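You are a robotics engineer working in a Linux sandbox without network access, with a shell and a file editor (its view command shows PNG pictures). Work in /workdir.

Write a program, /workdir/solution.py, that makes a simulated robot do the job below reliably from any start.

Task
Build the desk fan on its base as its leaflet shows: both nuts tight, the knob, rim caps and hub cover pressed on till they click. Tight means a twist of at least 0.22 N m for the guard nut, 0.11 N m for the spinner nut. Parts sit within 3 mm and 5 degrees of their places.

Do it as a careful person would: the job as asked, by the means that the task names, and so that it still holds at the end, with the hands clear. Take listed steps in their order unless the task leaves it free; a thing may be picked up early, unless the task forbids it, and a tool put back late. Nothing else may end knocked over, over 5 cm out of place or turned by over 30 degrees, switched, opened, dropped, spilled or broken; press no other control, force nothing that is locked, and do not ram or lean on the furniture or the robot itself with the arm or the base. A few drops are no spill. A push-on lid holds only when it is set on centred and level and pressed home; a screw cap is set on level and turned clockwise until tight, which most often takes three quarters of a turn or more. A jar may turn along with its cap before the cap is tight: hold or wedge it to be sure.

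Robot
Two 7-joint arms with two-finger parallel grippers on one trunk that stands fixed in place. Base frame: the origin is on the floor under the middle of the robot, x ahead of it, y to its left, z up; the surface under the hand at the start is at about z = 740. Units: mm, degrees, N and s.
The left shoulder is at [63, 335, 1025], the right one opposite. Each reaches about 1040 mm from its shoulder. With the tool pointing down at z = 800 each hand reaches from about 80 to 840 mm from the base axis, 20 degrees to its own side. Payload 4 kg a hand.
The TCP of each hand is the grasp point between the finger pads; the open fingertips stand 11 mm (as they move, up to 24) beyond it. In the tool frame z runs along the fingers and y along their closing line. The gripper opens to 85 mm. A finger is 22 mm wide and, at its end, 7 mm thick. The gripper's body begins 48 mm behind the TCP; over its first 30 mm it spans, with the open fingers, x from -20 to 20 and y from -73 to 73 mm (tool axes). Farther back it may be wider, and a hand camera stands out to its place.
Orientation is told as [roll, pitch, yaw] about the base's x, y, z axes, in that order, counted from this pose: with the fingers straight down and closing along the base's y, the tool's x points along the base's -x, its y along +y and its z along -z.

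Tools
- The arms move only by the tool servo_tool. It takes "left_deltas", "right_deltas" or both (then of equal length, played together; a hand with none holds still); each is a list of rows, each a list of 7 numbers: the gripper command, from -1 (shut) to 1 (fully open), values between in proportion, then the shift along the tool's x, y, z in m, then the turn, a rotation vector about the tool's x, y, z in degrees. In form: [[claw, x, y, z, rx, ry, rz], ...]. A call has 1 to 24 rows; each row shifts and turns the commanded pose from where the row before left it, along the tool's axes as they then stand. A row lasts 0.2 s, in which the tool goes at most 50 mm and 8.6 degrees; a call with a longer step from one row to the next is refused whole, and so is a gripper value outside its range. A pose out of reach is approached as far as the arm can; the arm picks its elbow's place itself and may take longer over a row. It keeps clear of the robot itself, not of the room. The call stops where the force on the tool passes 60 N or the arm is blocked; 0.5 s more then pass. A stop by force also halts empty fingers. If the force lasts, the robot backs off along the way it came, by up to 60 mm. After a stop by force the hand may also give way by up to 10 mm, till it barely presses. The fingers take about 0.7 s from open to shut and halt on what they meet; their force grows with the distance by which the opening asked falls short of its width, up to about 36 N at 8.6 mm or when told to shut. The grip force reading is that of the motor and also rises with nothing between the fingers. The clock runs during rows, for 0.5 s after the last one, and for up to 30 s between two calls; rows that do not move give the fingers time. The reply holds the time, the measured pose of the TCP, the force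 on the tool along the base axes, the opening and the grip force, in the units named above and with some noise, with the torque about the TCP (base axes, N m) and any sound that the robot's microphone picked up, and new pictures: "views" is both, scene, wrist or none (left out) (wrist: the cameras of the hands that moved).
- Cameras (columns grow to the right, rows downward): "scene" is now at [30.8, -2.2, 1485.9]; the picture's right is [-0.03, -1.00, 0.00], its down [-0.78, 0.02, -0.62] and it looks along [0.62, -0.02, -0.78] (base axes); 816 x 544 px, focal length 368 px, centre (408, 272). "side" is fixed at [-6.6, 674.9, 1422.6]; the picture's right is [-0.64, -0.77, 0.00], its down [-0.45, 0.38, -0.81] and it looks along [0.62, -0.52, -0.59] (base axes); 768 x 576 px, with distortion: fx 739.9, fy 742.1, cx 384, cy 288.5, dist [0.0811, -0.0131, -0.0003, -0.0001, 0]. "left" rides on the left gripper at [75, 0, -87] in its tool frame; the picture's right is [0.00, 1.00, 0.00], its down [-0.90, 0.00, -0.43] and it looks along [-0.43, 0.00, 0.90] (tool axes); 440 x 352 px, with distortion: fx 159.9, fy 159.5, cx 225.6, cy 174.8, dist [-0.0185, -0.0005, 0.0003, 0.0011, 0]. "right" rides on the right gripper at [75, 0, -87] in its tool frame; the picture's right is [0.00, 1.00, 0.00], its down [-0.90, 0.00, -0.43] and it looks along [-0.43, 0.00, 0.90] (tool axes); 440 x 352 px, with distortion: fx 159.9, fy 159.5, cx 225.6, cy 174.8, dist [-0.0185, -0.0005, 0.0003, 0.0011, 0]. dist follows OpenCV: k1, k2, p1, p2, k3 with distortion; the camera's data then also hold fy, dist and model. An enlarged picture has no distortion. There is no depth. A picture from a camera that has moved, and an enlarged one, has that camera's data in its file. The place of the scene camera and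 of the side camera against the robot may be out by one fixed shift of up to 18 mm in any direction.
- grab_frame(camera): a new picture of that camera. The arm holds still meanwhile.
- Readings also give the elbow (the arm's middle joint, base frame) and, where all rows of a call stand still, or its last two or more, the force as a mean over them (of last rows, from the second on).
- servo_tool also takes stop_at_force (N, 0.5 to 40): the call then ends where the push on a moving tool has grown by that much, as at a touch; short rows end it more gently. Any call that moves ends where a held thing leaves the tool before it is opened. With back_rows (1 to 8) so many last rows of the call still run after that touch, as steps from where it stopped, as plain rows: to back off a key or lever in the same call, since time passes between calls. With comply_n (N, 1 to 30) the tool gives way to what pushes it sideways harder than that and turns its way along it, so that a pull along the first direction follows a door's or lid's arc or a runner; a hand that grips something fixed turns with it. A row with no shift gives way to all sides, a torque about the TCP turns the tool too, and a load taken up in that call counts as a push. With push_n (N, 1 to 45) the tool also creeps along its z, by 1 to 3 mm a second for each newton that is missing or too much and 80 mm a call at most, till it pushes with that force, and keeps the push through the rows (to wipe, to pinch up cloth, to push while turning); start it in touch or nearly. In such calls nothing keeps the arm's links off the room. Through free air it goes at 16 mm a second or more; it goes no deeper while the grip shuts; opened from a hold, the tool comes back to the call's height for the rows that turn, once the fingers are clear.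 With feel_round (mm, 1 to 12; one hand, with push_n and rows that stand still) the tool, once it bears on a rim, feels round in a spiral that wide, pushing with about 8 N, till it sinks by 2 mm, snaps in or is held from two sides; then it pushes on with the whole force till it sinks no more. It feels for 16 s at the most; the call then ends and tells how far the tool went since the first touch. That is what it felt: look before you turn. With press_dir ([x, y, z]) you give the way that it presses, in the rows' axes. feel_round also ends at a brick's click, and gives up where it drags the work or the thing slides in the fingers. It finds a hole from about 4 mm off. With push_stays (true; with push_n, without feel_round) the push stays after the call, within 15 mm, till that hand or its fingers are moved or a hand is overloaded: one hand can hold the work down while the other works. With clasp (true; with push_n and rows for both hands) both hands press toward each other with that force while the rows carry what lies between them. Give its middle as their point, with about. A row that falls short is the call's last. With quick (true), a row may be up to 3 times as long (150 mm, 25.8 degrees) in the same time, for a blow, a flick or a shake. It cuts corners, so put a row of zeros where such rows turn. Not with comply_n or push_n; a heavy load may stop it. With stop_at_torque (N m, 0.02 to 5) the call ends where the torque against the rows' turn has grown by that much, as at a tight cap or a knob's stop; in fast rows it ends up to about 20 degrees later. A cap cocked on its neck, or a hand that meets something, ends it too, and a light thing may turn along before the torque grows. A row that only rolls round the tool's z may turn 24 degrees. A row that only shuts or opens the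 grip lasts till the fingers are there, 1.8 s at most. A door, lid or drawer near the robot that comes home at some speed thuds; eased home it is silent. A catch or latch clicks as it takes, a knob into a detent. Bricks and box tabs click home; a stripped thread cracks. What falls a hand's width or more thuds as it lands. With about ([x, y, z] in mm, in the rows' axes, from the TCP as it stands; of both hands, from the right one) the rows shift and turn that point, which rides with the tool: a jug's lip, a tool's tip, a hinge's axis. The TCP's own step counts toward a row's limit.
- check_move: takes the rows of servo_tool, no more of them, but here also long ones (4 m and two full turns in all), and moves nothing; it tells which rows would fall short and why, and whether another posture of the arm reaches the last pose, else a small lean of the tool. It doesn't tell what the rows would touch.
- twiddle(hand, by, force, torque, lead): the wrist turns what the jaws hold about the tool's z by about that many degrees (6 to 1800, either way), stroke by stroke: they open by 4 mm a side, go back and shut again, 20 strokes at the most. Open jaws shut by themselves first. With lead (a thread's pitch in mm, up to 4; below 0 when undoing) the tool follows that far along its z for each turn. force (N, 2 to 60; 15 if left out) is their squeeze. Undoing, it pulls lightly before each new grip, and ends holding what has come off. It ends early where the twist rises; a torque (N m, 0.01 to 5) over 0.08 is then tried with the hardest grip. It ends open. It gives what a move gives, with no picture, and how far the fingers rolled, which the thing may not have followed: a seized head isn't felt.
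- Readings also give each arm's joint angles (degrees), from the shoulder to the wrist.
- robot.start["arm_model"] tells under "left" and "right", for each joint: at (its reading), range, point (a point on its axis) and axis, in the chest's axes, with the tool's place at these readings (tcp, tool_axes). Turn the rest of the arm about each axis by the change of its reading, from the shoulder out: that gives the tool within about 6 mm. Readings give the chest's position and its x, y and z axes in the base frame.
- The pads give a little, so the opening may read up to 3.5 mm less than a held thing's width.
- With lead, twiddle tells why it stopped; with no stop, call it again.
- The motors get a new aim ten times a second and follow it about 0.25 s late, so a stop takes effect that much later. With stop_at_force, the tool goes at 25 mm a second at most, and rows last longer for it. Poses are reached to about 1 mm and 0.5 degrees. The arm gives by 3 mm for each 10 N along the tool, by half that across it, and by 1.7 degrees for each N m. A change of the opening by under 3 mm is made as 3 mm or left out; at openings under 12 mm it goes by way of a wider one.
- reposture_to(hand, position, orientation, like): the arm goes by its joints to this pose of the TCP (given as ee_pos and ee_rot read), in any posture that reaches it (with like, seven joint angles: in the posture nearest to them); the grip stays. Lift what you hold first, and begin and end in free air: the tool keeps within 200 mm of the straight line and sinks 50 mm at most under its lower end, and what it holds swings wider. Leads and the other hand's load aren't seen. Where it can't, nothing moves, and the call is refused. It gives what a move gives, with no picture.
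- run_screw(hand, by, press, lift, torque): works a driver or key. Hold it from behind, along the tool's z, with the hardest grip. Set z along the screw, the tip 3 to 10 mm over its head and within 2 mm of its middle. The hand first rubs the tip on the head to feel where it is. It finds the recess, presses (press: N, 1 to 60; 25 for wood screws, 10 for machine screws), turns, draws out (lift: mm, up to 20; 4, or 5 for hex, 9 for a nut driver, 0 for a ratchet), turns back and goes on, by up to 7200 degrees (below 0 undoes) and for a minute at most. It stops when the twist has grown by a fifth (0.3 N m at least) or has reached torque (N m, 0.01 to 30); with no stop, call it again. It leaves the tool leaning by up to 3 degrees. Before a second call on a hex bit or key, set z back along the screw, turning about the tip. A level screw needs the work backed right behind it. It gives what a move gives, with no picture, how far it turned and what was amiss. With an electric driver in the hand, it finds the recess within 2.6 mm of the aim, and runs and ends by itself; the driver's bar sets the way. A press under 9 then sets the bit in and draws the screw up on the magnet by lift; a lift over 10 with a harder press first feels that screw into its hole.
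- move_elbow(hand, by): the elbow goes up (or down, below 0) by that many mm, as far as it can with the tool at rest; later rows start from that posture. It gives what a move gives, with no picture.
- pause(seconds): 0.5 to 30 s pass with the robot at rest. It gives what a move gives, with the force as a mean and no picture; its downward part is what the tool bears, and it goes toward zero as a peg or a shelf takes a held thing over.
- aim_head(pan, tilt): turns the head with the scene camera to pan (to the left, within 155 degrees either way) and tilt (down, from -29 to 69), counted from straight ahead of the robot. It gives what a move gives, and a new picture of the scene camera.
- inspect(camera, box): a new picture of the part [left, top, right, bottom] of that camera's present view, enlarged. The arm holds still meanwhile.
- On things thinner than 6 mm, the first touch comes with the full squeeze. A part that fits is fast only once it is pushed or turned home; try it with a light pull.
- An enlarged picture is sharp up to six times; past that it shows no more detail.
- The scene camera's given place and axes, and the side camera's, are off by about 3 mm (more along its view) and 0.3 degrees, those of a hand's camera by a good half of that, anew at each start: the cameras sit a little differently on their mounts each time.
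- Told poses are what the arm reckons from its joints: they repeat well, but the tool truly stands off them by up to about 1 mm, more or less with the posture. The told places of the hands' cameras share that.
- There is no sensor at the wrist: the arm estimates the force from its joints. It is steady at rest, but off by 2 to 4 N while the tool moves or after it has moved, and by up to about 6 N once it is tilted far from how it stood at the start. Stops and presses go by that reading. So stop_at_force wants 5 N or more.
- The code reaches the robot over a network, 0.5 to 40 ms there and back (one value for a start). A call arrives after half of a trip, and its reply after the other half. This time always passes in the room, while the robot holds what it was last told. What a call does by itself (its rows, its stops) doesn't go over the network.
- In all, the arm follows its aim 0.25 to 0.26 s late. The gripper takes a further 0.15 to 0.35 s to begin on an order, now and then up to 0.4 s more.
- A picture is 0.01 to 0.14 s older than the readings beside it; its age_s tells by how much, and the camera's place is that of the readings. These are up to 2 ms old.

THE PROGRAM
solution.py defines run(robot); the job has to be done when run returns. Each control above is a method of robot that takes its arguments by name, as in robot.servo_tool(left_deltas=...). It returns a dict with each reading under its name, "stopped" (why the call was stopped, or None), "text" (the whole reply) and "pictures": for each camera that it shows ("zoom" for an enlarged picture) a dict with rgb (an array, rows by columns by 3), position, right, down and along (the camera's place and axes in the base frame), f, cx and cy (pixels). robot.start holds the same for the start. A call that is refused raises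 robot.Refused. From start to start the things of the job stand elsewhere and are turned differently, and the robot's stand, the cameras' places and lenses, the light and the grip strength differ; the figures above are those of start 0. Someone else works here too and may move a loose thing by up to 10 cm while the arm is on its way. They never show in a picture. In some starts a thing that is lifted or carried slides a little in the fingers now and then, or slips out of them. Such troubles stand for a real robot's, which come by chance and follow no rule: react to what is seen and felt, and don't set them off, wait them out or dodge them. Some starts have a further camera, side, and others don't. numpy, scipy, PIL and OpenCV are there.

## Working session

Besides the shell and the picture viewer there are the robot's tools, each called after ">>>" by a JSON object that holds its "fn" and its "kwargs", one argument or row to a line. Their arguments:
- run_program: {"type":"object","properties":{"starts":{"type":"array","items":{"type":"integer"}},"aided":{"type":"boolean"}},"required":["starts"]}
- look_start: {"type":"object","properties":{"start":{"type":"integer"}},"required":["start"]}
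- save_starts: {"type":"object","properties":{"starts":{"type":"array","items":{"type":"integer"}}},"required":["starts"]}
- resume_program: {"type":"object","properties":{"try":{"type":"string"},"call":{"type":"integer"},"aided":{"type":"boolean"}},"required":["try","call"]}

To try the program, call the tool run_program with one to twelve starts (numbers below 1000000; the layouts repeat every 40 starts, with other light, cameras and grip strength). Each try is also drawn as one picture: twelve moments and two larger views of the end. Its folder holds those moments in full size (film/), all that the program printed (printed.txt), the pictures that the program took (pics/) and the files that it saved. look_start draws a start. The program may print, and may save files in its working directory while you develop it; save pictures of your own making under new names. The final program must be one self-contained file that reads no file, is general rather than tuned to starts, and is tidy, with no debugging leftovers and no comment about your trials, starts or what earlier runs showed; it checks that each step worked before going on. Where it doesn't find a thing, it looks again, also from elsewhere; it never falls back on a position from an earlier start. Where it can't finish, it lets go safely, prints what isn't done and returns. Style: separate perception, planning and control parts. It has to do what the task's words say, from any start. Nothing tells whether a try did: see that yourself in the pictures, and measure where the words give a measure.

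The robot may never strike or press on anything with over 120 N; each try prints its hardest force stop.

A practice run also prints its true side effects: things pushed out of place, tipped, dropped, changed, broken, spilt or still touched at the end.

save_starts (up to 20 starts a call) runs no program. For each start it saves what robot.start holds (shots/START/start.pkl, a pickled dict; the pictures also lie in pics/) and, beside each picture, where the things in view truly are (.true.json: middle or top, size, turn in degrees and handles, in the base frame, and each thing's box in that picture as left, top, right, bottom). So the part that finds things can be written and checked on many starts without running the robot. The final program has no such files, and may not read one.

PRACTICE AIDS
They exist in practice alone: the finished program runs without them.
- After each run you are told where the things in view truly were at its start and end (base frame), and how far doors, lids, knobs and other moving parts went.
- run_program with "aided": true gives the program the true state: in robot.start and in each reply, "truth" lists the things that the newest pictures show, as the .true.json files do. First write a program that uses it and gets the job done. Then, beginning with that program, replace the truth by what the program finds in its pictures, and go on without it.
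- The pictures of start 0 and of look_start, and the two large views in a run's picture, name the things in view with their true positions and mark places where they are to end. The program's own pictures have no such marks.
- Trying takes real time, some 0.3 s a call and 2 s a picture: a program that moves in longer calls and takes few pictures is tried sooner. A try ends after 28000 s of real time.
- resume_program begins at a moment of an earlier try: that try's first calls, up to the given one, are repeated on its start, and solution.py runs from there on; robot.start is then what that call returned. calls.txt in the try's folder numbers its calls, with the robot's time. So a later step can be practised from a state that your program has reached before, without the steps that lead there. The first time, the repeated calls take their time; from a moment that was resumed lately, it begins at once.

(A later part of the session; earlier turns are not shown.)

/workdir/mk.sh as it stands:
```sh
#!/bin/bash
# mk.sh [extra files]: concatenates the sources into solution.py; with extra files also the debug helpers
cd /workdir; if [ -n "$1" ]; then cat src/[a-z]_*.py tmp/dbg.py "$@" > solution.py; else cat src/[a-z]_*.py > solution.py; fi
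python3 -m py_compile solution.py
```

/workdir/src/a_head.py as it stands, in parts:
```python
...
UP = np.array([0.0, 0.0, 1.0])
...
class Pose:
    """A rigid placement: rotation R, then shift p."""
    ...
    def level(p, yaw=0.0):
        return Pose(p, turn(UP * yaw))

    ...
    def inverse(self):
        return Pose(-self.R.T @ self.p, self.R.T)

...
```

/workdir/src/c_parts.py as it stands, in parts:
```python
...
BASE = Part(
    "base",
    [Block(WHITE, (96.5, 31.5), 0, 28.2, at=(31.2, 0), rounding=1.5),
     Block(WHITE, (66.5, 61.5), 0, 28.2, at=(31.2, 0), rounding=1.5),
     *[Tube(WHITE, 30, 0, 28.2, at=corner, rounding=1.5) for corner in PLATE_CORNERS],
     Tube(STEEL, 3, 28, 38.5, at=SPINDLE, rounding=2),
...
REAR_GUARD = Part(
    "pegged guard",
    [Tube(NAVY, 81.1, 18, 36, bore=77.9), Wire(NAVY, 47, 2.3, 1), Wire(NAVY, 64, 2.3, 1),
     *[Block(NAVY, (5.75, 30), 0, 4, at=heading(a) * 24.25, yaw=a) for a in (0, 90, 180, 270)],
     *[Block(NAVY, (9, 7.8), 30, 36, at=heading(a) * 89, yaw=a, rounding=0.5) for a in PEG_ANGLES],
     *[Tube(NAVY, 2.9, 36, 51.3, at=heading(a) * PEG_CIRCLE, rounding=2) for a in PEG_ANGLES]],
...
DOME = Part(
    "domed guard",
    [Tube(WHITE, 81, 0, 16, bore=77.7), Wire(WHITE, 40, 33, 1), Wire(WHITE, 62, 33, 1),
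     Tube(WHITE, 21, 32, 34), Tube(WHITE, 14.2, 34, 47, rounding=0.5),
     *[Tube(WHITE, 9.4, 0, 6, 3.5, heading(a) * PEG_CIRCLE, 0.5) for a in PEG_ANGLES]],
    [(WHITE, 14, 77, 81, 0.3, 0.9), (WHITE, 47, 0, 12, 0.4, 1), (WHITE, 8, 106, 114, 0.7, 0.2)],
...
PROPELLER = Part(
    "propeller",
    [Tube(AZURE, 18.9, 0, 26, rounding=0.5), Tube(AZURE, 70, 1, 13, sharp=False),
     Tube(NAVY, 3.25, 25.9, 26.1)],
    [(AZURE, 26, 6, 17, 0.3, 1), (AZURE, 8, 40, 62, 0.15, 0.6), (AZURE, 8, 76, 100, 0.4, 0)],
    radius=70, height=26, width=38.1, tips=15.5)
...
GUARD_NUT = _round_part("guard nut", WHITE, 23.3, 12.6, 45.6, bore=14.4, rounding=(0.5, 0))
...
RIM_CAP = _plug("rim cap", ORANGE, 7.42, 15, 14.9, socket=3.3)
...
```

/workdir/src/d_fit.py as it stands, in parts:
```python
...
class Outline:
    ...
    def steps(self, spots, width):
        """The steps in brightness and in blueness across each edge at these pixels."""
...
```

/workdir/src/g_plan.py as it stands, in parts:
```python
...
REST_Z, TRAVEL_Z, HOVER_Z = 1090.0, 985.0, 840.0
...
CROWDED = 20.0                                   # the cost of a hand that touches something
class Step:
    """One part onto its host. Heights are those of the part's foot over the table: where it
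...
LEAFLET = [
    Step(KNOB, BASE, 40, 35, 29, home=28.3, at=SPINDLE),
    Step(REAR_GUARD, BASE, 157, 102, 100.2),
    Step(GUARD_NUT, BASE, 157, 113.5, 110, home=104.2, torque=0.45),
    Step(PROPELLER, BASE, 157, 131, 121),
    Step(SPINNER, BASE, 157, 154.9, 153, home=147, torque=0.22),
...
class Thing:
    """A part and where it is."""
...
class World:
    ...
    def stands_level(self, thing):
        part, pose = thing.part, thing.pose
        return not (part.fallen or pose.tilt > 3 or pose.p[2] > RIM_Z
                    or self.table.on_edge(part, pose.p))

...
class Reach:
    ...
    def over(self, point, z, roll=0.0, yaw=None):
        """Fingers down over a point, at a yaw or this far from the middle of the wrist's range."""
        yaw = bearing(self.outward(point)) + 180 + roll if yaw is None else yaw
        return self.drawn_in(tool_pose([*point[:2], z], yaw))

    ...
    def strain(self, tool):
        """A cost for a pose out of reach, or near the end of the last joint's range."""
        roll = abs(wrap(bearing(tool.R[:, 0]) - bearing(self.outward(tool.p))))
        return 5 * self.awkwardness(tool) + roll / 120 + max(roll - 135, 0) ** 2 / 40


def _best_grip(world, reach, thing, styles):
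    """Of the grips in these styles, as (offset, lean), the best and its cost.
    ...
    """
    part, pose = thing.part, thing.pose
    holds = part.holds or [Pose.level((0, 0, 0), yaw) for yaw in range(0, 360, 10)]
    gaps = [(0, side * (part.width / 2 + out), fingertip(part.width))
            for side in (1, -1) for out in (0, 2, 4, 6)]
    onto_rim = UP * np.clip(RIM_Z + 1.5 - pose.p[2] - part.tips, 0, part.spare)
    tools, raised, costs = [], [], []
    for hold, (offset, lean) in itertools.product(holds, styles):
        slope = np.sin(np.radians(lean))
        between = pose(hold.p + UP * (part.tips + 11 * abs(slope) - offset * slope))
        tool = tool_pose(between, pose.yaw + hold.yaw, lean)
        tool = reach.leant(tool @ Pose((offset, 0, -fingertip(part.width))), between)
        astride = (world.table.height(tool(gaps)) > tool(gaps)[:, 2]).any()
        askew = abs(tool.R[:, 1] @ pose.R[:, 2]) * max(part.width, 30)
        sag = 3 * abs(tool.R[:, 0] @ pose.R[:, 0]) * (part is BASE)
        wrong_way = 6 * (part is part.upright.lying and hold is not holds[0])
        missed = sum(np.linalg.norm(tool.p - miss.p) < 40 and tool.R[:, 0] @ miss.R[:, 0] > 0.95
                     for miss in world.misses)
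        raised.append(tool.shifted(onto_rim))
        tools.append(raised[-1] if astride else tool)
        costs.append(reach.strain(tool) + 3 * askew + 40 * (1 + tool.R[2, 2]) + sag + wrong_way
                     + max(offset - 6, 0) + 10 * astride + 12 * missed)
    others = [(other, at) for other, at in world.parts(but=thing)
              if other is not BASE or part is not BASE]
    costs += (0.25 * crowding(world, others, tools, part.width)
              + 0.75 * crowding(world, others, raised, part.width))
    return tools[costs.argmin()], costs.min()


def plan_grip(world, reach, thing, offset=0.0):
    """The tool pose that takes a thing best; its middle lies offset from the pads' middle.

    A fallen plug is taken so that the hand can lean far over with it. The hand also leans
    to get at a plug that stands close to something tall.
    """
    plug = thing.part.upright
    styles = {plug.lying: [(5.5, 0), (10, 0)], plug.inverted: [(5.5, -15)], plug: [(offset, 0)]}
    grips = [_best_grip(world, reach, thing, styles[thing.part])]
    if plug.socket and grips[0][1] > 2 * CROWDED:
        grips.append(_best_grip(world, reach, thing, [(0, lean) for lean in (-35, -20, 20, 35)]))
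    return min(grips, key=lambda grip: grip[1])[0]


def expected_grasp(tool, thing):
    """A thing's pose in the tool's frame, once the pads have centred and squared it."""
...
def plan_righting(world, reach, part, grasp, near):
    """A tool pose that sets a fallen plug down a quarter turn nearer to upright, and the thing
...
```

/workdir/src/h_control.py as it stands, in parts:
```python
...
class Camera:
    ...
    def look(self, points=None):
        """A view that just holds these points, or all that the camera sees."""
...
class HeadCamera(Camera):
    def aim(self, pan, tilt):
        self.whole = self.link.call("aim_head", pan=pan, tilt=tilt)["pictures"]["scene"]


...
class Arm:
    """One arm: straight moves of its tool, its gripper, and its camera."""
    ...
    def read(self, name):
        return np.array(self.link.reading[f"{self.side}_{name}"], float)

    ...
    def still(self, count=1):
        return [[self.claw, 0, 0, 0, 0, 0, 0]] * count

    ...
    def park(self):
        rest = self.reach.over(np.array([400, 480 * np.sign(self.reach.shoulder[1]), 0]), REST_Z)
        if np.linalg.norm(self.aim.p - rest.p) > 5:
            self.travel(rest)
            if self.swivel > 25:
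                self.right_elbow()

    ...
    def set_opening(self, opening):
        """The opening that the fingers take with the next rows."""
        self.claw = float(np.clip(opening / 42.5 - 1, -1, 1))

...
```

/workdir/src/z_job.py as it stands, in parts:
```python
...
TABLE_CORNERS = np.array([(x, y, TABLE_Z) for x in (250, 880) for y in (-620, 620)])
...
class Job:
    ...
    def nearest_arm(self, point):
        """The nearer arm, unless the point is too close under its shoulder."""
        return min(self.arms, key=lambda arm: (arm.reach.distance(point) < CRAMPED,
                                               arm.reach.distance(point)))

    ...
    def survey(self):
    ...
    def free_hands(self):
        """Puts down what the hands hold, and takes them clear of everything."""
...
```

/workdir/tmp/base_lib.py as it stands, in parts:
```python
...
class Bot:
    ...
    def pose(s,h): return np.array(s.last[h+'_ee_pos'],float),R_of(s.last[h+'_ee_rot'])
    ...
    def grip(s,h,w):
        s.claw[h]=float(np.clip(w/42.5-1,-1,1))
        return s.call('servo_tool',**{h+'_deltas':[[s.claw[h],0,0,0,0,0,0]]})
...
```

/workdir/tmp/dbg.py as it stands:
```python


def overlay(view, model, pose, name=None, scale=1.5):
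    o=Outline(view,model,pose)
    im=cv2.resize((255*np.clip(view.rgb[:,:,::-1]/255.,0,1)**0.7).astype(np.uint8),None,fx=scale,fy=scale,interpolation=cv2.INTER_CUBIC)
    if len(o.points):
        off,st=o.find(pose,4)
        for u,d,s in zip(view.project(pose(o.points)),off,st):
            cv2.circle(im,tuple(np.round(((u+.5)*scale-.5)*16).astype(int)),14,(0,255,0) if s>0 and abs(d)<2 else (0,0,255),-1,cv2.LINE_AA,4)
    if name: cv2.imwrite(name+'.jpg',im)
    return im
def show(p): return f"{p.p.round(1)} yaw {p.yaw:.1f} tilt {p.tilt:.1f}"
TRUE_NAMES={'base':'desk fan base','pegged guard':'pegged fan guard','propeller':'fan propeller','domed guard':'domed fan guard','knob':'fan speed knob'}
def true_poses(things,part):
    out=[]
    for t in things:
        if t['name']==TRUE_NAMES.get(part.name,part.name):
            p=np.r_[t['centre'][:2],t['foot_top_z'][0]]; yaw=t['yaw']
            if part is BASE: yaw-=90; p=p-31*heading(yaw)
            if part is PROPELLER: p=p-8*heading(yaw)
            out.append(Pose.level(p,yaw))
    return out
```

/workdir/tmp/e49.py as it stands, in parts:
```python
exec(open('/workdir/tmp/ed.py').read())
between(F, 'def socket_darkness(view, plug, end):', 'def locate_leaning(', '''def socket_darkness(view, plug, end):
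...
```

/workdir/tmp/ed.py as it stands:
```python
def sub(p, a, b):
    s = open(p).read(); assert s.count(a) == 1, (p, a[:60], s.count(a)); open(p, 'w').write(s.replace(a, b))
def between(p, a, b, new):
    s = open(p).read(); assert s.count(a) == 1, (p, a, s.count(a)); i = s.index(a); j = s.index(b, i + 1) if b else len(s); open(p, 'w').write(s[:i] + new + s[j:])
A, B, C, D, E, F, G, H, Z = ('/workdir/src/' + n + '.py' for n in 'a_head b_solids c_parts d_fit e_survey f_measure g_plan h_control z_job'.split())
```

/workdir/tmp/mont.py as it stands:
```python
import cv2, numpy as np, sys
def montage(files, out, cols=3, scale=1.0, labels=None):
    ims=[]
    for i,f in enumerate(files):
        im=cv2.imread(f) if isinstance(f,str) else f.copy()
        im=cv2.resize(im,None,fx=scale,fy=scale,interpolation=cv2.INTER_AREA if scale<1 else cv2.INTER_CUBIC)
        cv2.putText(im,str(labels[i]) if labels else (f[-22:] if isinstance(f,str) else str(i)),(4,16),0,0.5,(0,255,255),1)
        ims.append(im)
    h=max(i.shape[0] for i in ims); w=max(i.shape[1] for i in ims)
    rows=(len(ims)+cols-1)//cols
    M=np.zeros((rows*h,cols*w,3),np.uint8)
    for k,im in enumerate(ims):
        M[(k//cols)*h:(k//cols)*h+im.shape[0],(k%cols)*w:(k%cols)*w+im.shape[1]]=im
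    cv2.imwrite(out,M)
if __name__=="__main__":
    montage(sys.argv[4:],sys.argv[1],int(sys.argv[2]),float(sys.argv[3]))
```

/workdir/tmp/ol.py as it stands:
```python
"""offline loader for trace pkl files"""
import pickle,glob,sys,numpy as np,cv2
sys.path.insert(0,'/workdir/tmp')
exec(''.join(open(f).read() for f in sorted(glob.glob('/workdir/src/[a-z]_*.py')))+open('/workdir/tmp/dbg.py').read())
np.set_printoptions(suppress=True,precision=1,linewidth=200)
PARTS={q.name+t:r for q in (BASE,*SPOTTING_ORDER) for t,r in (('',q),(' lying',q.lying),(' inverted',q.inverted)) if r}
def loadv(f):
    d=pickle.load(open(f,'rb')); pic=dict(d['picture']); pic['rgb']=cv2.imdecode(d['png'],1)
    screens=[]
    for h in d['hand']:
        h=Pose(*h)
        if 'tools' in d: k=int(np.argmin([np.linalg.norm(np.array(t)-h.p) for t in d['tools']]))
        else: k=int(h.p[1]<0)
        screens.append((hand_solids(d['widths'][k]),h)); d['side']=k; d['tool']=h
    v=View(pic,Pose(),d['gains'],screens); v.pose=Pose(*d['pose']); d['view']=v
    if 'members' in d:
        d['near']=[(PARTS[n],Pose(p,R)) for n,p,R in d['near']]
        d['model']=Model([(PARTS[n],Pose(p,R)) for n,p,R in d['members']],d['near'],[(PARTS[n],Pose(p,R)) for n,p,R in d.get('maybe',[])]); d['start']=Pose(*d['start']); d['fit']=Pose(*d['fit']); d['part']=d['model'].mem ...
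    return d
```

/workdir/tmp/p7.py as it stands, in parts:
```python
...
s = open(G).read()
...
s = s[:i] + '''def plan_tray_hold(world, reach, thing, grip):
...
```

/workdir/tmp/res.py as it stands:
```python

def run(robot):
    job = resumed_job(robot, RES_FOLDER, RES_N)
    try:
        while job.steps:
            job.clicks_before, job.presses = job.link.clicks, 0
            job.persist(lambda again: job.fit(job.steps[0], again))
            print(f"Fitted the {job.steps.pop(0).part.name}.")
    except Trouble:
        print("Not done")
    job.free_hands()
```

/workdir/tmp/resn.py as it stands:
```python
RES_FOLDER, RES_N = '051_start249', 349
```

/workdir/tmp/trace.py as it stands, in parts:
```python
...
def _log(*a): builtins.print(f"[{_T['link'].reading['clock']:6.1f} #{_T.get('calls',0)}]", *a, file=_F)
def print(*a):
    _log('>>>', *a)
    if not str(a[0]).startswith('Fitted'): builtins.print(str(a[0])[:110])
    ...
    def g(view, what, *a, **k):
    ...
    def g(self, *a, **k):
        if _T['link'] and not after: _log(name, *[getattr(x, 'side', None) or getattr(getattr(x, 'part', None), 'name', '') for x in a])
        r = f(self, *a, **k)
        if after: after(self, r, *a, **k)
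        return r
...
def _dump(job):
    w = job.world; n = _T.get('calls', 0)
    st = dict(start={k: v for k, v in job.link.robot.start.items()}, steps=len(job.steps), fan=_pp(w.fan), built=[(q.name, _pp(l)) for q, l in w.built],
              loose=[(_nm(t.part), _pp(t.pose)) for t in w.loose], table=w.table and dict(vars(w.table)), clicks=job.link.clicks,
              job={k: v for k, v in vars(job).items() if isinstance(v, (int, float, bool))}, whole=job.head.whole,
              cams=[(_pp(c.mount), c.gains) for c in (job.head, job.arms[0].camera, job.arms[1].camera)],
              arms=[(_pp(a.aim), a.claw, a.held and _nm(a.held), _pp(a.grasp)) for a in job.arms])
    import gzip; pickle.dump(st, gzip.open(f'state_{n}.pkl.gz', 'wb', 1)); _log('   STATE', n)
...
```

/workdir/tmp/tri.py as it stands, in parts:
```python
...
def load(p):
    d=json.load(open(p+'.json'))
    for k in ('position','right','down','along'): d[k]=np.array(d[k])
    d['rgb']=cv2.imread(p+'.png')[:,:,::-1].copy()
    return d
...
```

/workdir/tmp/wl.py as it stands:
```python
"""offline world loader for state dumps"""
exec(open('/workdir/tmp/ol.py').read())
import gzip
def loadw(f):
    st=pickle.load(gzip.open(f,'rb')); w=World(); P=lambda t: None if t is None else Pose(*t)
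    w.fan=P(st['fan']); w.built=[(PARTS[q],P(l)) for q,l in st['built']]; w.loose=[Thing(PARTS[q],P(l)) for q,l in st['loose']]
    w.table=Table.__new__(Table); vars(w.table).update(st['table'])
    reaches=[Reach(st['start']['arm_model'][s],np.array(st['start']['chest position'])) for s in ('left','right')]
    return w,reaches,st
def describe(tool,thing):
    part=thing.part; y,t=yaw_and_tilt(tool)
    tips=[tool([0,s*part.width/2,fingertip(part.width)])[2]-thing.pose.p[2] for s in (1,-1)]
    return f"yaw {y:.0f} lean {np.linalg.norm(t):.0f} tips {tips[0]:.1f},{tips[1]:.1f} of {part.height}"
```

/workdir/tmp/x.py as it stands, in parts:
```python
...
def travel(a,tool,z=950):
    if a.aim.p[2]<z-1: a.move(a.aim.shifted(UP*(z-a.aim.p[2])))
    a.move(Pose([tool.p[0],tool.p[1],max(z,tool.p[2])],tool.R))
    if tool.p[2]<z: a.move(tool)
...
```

```bash
cd /workdir && sed -n '/o032_locate/,/did not get/p' runs/052_start249/trace.txt | cut -c1-170; cat > tmp/p1.py <<'EOF'
exec(open('/workdir/tmp/wl.py').read())
w,reaches,st=loadw('/workdir/runs/052_start249/state_371.pkl.gz')
part=RIM_CAP.lying; th=Thing(part,Pose.level([565.9,68,740],-72)); w.loose=[t for t in w.loose if t.part.upright is not RIM_CAP]+[th]
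holds=part.holds
for h in holds:
    out=[]
    for style in ((5.5,0),(10,0),(-5.5,0),(-10,0),(0,20),(0,-20),(0,35),(0,-35)):
        part.holds=[h]; t,c=_best_grip(w,reaches[0],th,[style]); out.append(f"{style}:{c:.0f}")
    print(round(h.yaw),*out)
part.holds=holds
EOF
python3 tmp/p1.py; python3 - <<'EOF'
import pickle
d=pickle.load(open('/workdir/runs/052_start249/o008_locate_loose_rim_cap_lying.pkl','rb'))
print([ (t['name'],t['centre'],t.get('size'),t['yaw']) for t in d['truth'] if 'tray' in t['name']])
EOF
ls runs/052_start249/pics | tail -3; python3 tmp/mont.py tmp/m.png 3 0.8 runs/052_start249/o008_*.jpg runs/052_start249/o032_*.jpg runs/052_start249/o040_*.jpg
```

```text
[ 930.1 #440]    o032_locate_loose_rim_cap_lying [566.1  67.7 740. ] yaw -71.8 tilt 0.0 s 0.97 moved [0.5 0.4 0. ] err [ 0.1 -0.3  2. ] TRUETILT 90 yaw -89.8 cpu 0.2
[ 935.3 #442]    lowered left touch False at [-0.3 -0.   0.3] F [-0.6 -2.9  2.3] foot 
[ 937.8 #444] >>> Trouble: the fingers did not get the rim cap.
0 (5.5, 0):93 (10, 0):78 (-5.5, 0):93 (-10, 0):90 (0, 20):111 (0, -20):39 (0, 35):147 (0, -35):42
180 (5.5, 0):152 (10, 0):137 (-5.5, 0):136 (-10, 0):133 (0, 20):71 (0, -20):176 (0, 35):42 (0, -35):180
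90 (5.5, 0):213 (10, 0):196 (-5.5, 0):186 (-10, 0):180 (0, 20):87 (0, -20):250 (0, 35):52 (0, -35):298
-90 (5.5, 0):133 (10, 0):113 (-5.5, 0):136 (-10, 0):128 (0, 20):149 (0, -20):55 (0, 35):226 (0, -35):50
[('fan nuts tray', [703.0, 228.0, 745.0], [300.0, 285.0, 11.0], -91.0), ('fan blade tray', [697.0, -301.0, 745.0], [340.0, 285.0, 11.0], -94.0)]
569_zoom.png
571_zoom.json
571_zoom.png
```

View /workdir/tmp/m.png

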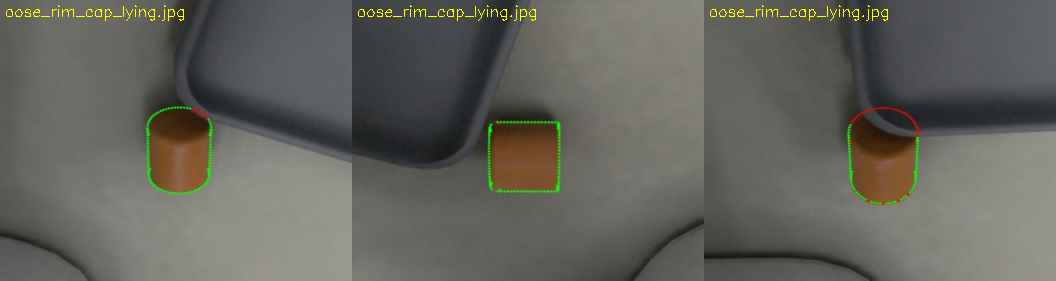

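```bash
cd /workdir && cat > tmp/e50.py <<'EOF'
exec(open('/workdir/tmp/ed.py').read())
sub(G, '''        slope = np.sin(np.radians(lean))
        between = pose(hold.p + UP * (part.tips + 11 * abs(slope) - offset * slope))
''', '''        slope = np.sin(np.radians(lean))
        higher = 11 * abs(slope) - offset * slope
        between = pose(hold.p + UP * (part.tips + higher))
''')
sub(G, '''        wrong_way = 6 * (part is part.upright.lying and hold is not holds[0])
''', '''        regrip = part is part.upright.lying and (hold is not holds[0] or offset < 5)
        slight = max(abs(offset) - 6, 0) + 10 * max(higher - part.spare, 0) + 10 * astride
''')
sub(G, '''        costs.append(reach.strain(tool) + 3 * askew + 40 * (1 + tool.R[2, 2]) + sag + wrong_way
                     + max(offset - 6, 0) + 10 * astride + 12 * missed)
''', '''        costs.append(reach.strain(tool) + 3 * askew + 40 * (1 + tool.R[2, 2]) + sag + slight
                     + 6 * regrip + 12 * missed)
''')
between(G, '''    plug = thing.part.upright
    styles = {''', '''    return min(grips, key=lambda grip: grip[1])[0]''', '''    plug, leans = thing.part.upright, (-35, -20, 20, 35)
    if thing.part is plug.lying:
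        styles = list(itertools.product((-10, -5.5, 0, 5.5, 10), (0, *leans)))
        return _best_grip(world, reach, thing, styles)[0]
    grips = [_best_grip(world, reach, thing, [(5.5, -15) if thing.part.fallen else (offset, 0)])]
    if plug.socket and grips[0][1] > 2 * CROWDED:
        grips.append(_best_grip(world, reach, thing, [(0, lean) for lean in leans]))
''')
EOF
python3 tmp/e50.py; cat > tmp/p1.py <<'EOF'
exec(open('/workdir/tmp/wl.py').read())
import time
w,reaches,st=loadw('/workdir/runs/052_start249/state_371.pkl.gz')
for p,yaw in (([565.9,68,740],-72),([565.3,62.2,740],-93),([640,68,740],0),([640,92,744],0),([450,250,740],30),([450,250,740],120),([450,250,740],-150)):
    part=RIM_CAP.lying; th=Thing(part,Pose.level(p,yaw)); w.loose=[t for t in w.loose if t.part.upright is not RIM_CAP]+[th]
    t0=time.time(); styles=list(itertools.product((-10,-5.5,0,5.5,10),(0,-35,-20,20,35)))
    t,c=_best_grip(w,reaches[0],th,styles); g=expected_grasp(t,th)
    print(p,yaw,describe(t,th),'cost %.0f'%c,'mid in tool',g(UP*7.4),'%.1fs'%(time.time()-t0), 'righting', plan_righting(w,reaches[0],part,g,t.p) is not None)
EOF
python3 tmp/p1.py; ./mk.sh tmp/trace.py tmp/resn.py tmp/res.py
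```

```text
[565.9, 68, 740] -72 yaw -72 lean 35 tips 8.8,8.8 of 14.84 cost 22 mid in tool [ 4.5  0.  23.2] 0.5s righting False
[565.3, 62.2, 740] -93 yaw -93 lean 20 tips 6.3,6.3 of 14.84 cost 12 mid in tool [ 4.5  0.  21.8] 0.6s righting False
[640, 68, 740] 0 yaw 90 lean 0 tips 2.5,2.5 of 14.84 cost 8 mid in tool [-5.5  0.  19.8] 0.2s righting False
[640, 92, 744] 0 yaw 90 lean 0 tips 2.5,2.5 of 14.84 cost 8 mid in tool [ 5.5  0.  19.8] 0.2s righting False
[450, 250, 740] 30 yaw 30 lean 0 tips 2.5,2.5 of 14.84 cost 1 mid in tool [-5.5 -0.  19.8] 0.2s righting True
[450, 250, 740] 120 yaw 120 lean 0 tips 2.5,2.5 of 14.84 cost 0 mid in tool [-5.5  0.  19.8] 0.2s righting True
[450, 250, 740] -150 yaw -150 lean 0 tips 2.5,2.5 of 14.84 cost 0 mid in tool [-5.5 -0.  19.8] 0.2s righting True
```

>>> {"fn": "resume_program", "kwargs": {
  "try": "051_start249",
  "call": 349,
  "aided": true
}}

```text
start 249: the program ran to its end; ended at 869 s after 75 calls; force stops 0; side effects: none; picture: runs/053_start249/film.png
truly, at the start (base frame, mm): desk fan base middle [741.0, -37.0, 818.0], turned -92.0 degrees; pegged fan guard middle [732.0, 187.0, 770.0], turned -91.0 degrees; fan propeller middle [647.0, -220.0, 757.0], turned -94.0 degrees; domed fan guard middle [735.0, -375.0, 767.0], turned -94.0 degrees; guard nut middle [789.0, 326.0, 750.0], turned -91.0 degrees; spinner nut middle [719.0, 327.0, 751.0], turned -91.0 degrees; rim cap middle [601.0, 274.0, 751.0], turned -91.0 degrees; rim cap middle [600.0, 224.0, 751.0], turned -91.0 degrees; rim cap middle [600.0, 174.0, 751.0], turned -91.0 degrees; rim cap middle [599.0, 124.0, 751.0], turned -91.0 degrees; hub cover middle [601.0, -343.0, 752.0], turned -120.0 degrees; fan speed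 knob middle [557.0, 446.0, 748.0], turned 80.0 degrees; fan blade tray middle [697.0, -301.0, 745.0], turned -94.0 degrees; fan nuts tray middle [703.0, 228.0, 745.0], turned -91.0 degrees
truly, at the end (base frame, mm): desk fan base middle [468.0, -37.0, 818.0], turned -92.0 degrees; pegged fan guard middle [499.0, -38.0, 866.0], turned -91.0 degrees; fan propeller middle [500.0, -45.0, 874.0], turned -75.0 degrees; domed fan guard middle [498.0, -38.0, 899.0], turned -91.0 degrees; guard nut middle [499.0, -38.0, 851.0], turned -140.0 degrees; spinner nut middle [499.0, -38.0, 895.0], turned -135.0 degrees; rim cap middle [436.0, 27.0, 890.0], turned -134.0 degrees; rim cap middle [564.0, 24.0, 890.0], turned -41.0 degrees; rim cap middle [561.0, -103.0, 890.0], turned -129.0 degrees; rim cap middle [434.0, -100.0, 890.0], turned 160.0 degrees; hub cover middle [498.0, -38.0, 919.0], turned -84.0 degrees; fan speed knob middle [394.0, -35.0, 776.0], turned 22.0 degrees; stock card middle [190.0, -667.0, 851.0], turned -176.0 degrees
Trouble: no rim cap is in sight.
```

```bash
cd /workdir && cp -r src bak/src_053 && cat runs/0[45]*_start*/trace.txt | grep -o " \(snap\|thud\|click\|crack\)[a-z, ]* | p" | sort | uniq -c; python3 - <<'EOF'
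import pickle
d=pickle.load(open('/workdir/runs/052_start249/o008_locate_loose_rim_cap_lying.pkl','rb'))
print([t for t in d['truth'] if t['name']=='domed fan guard'])
EOF
cat > tmp/inject2.py <<'EOF'

# ---- repeated emulated slips of one big part (development only)
_I = dict(rows=None, count=0, rng=None, part=None, shots=0)
_init0 = Job.__init__
def _init(self, robot):
    _init0(self, robot)
    seed = int(abs(robot.start['left_ee_pos'][0]) * 10) + int(robot.start['pictures']['scene']['rgb'].sum() % 1000) + SALT
    _I['rng'] = np.random.default_rng(seed); _I['part'] = WHICH[seed % len(WHICH)]
    nut = Step(GUARD_NUT, BASE, 157, 113.5, 110)
    self.steps = [LEAFLET[1], nut, LEAFLET[3], LEAFLET[5]]
    self.steps = self.steps[:[s.part for s in self.steps].index(_I['part']) + 1]
Job.__init__ = _init
_take0 = Job.take
def _take(self, arm, thing, *a):
    _take0(self, arm, thing, *a); _I['rows'] = None
    if thing.part is _I['part'] and _I['count'] < DROPS and self.world.stands_level(thing):
        _I['rows'] = int(_I['rng'].integers(10, 36))
Job.take = _take
_play1 = Arm.play
def _play2(self, rows, **o):
    if not self.held or _I['rows'] is None: return _play1(self, rows, **o)
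    if o: _I['rows'] = None; return _play1(self, rows, **o)
    if len(rows) <= _I['rows']:
        _I['rows'] -= len(rows); return _play1(self, rows, **o)
    n, _I['rows'] = _I['rows'], None; _I['count'] += 1; _I['fresh'] = True
    rows = [list(r) for r in rows[:n + 3]]
    for r in rows[n:]: r[0] = min(1.0, (self.held.width + 14) / 42.5 - 1)
    _play1(self, rows + [[rows[-1][0], 0, 0, 0, 0, 0, 0]] * 3 + self.still(2))
    _log(f'DROPPED {self.held.name} at {self.pose.p.round()}')
    return 'emulated'
Arm.play = _play2
def _shot(job, cam, tag, pts=None):
    v = cam.look(pts); pic = v.picture
    pickle.dump(dict(picture={k: x for k, x in pic.items() if k != 'rgb'}, png=cv2.imencode('.jpg', pic['rgb'], [cv2.IMWRITE_JPEG_QUALITY, 96])[1], pose=(v.pose.p, v.pose.R), gains=cam.gains,
        hand=[(h.p, h.R) for _, h in v.screens], truth=job.link.reading.get('truth'), widths=[job.link.reading[k + '_gripper_width'] for k in ('left', 'right')], tools=[job.link.reading[k + '_ee_pos'] for k in ('left', 'right')]), open(tag + '.pkl', 'wb'))
_persist = Job.persist
def _persist2(self, action):
    for attempt in range(60):
        try:
            if attempt:
                self.free_hands()
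                if _I.pop('fresh', None):
                    _I['fails'] = 0; name = TRUE_NAMES[_I['part'].name]; self.head.aim(self.pan, 53); self.head.look(TABLE_CORNERS)
                    t = next((t for t in self.link.reading['truth'] if t['name'] == name), None)
                    rel = t and self.world.fan.inverse()(t['centre']).round()
                    print(f"drop {_I['count']} {_I['part'].name}: rel {rel} tilt {t and t['tilt']}")
                    if t and (t['tilt'] > 6 or t['centre'][2] > 785):
                        c = np.array(t['centre']); tag = f"d{_I['count']}"; arm = self.nearest_arm(c); arm.set_opening(85); _dump(self)
                        pts = c + 125 * np.r_[np.eye(3), -np.eye(3)]
                        _shot(self, self.head, tag + '_head', pts); _shot(self, self.head, tag + '_over', TABLE_CORNERS)
                        for roll in (0, 110, -110):
                            arm.travel(arm.reach.over(c, TRAVEL_Z + 30, roll)); _shot(self, arm.camera, f'{tag}_r{roll}', pts)
                        arm.park()
                if self.surveyed: self.survey()
            return action(attempt > 0)
        except Trouble as trouble:
            _log('>>> Trouble', trouble); _I['fails'] = _I.get('fails', 0) + 1
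            if _I['fails'] > GIVE_UP and not _I.get('fresh'): print(f'FAILED: {trouble}'); raise
Job.persist = _persist2
EOF
cat > tmp/salt.py <<'EOF'
SALT, WHICH, DROPS, GIVE_UP = 1, (REAR_GUARD, PROPELLER, DOME), 6, 3
EOF
./mk.sh tmp/trace.py tmp/inject2.py tmp/salt.py; grep -n "TRUE_NAMES *=" tmp/dbg.py | cut -c1-250
```

```text
    315  snap | p
      9  thud | p
      1  thud, thud, thud | p
[{'name': 'domed fan guard', 'centre': [498.0, -38.0, 899.0], 'size': [162.0, 162.0, 47.0], 'yaw': -91.0, 'tilt': 0, 'foot_top_z': [876.0, 923.0]}]
13:TRUE_NAMES={'base':'desk fan base','pegged guard':'pegged fan guard','propeller':'fan propeller','domed guard':'domed fan guard','knob':'fan speed knob'}
```

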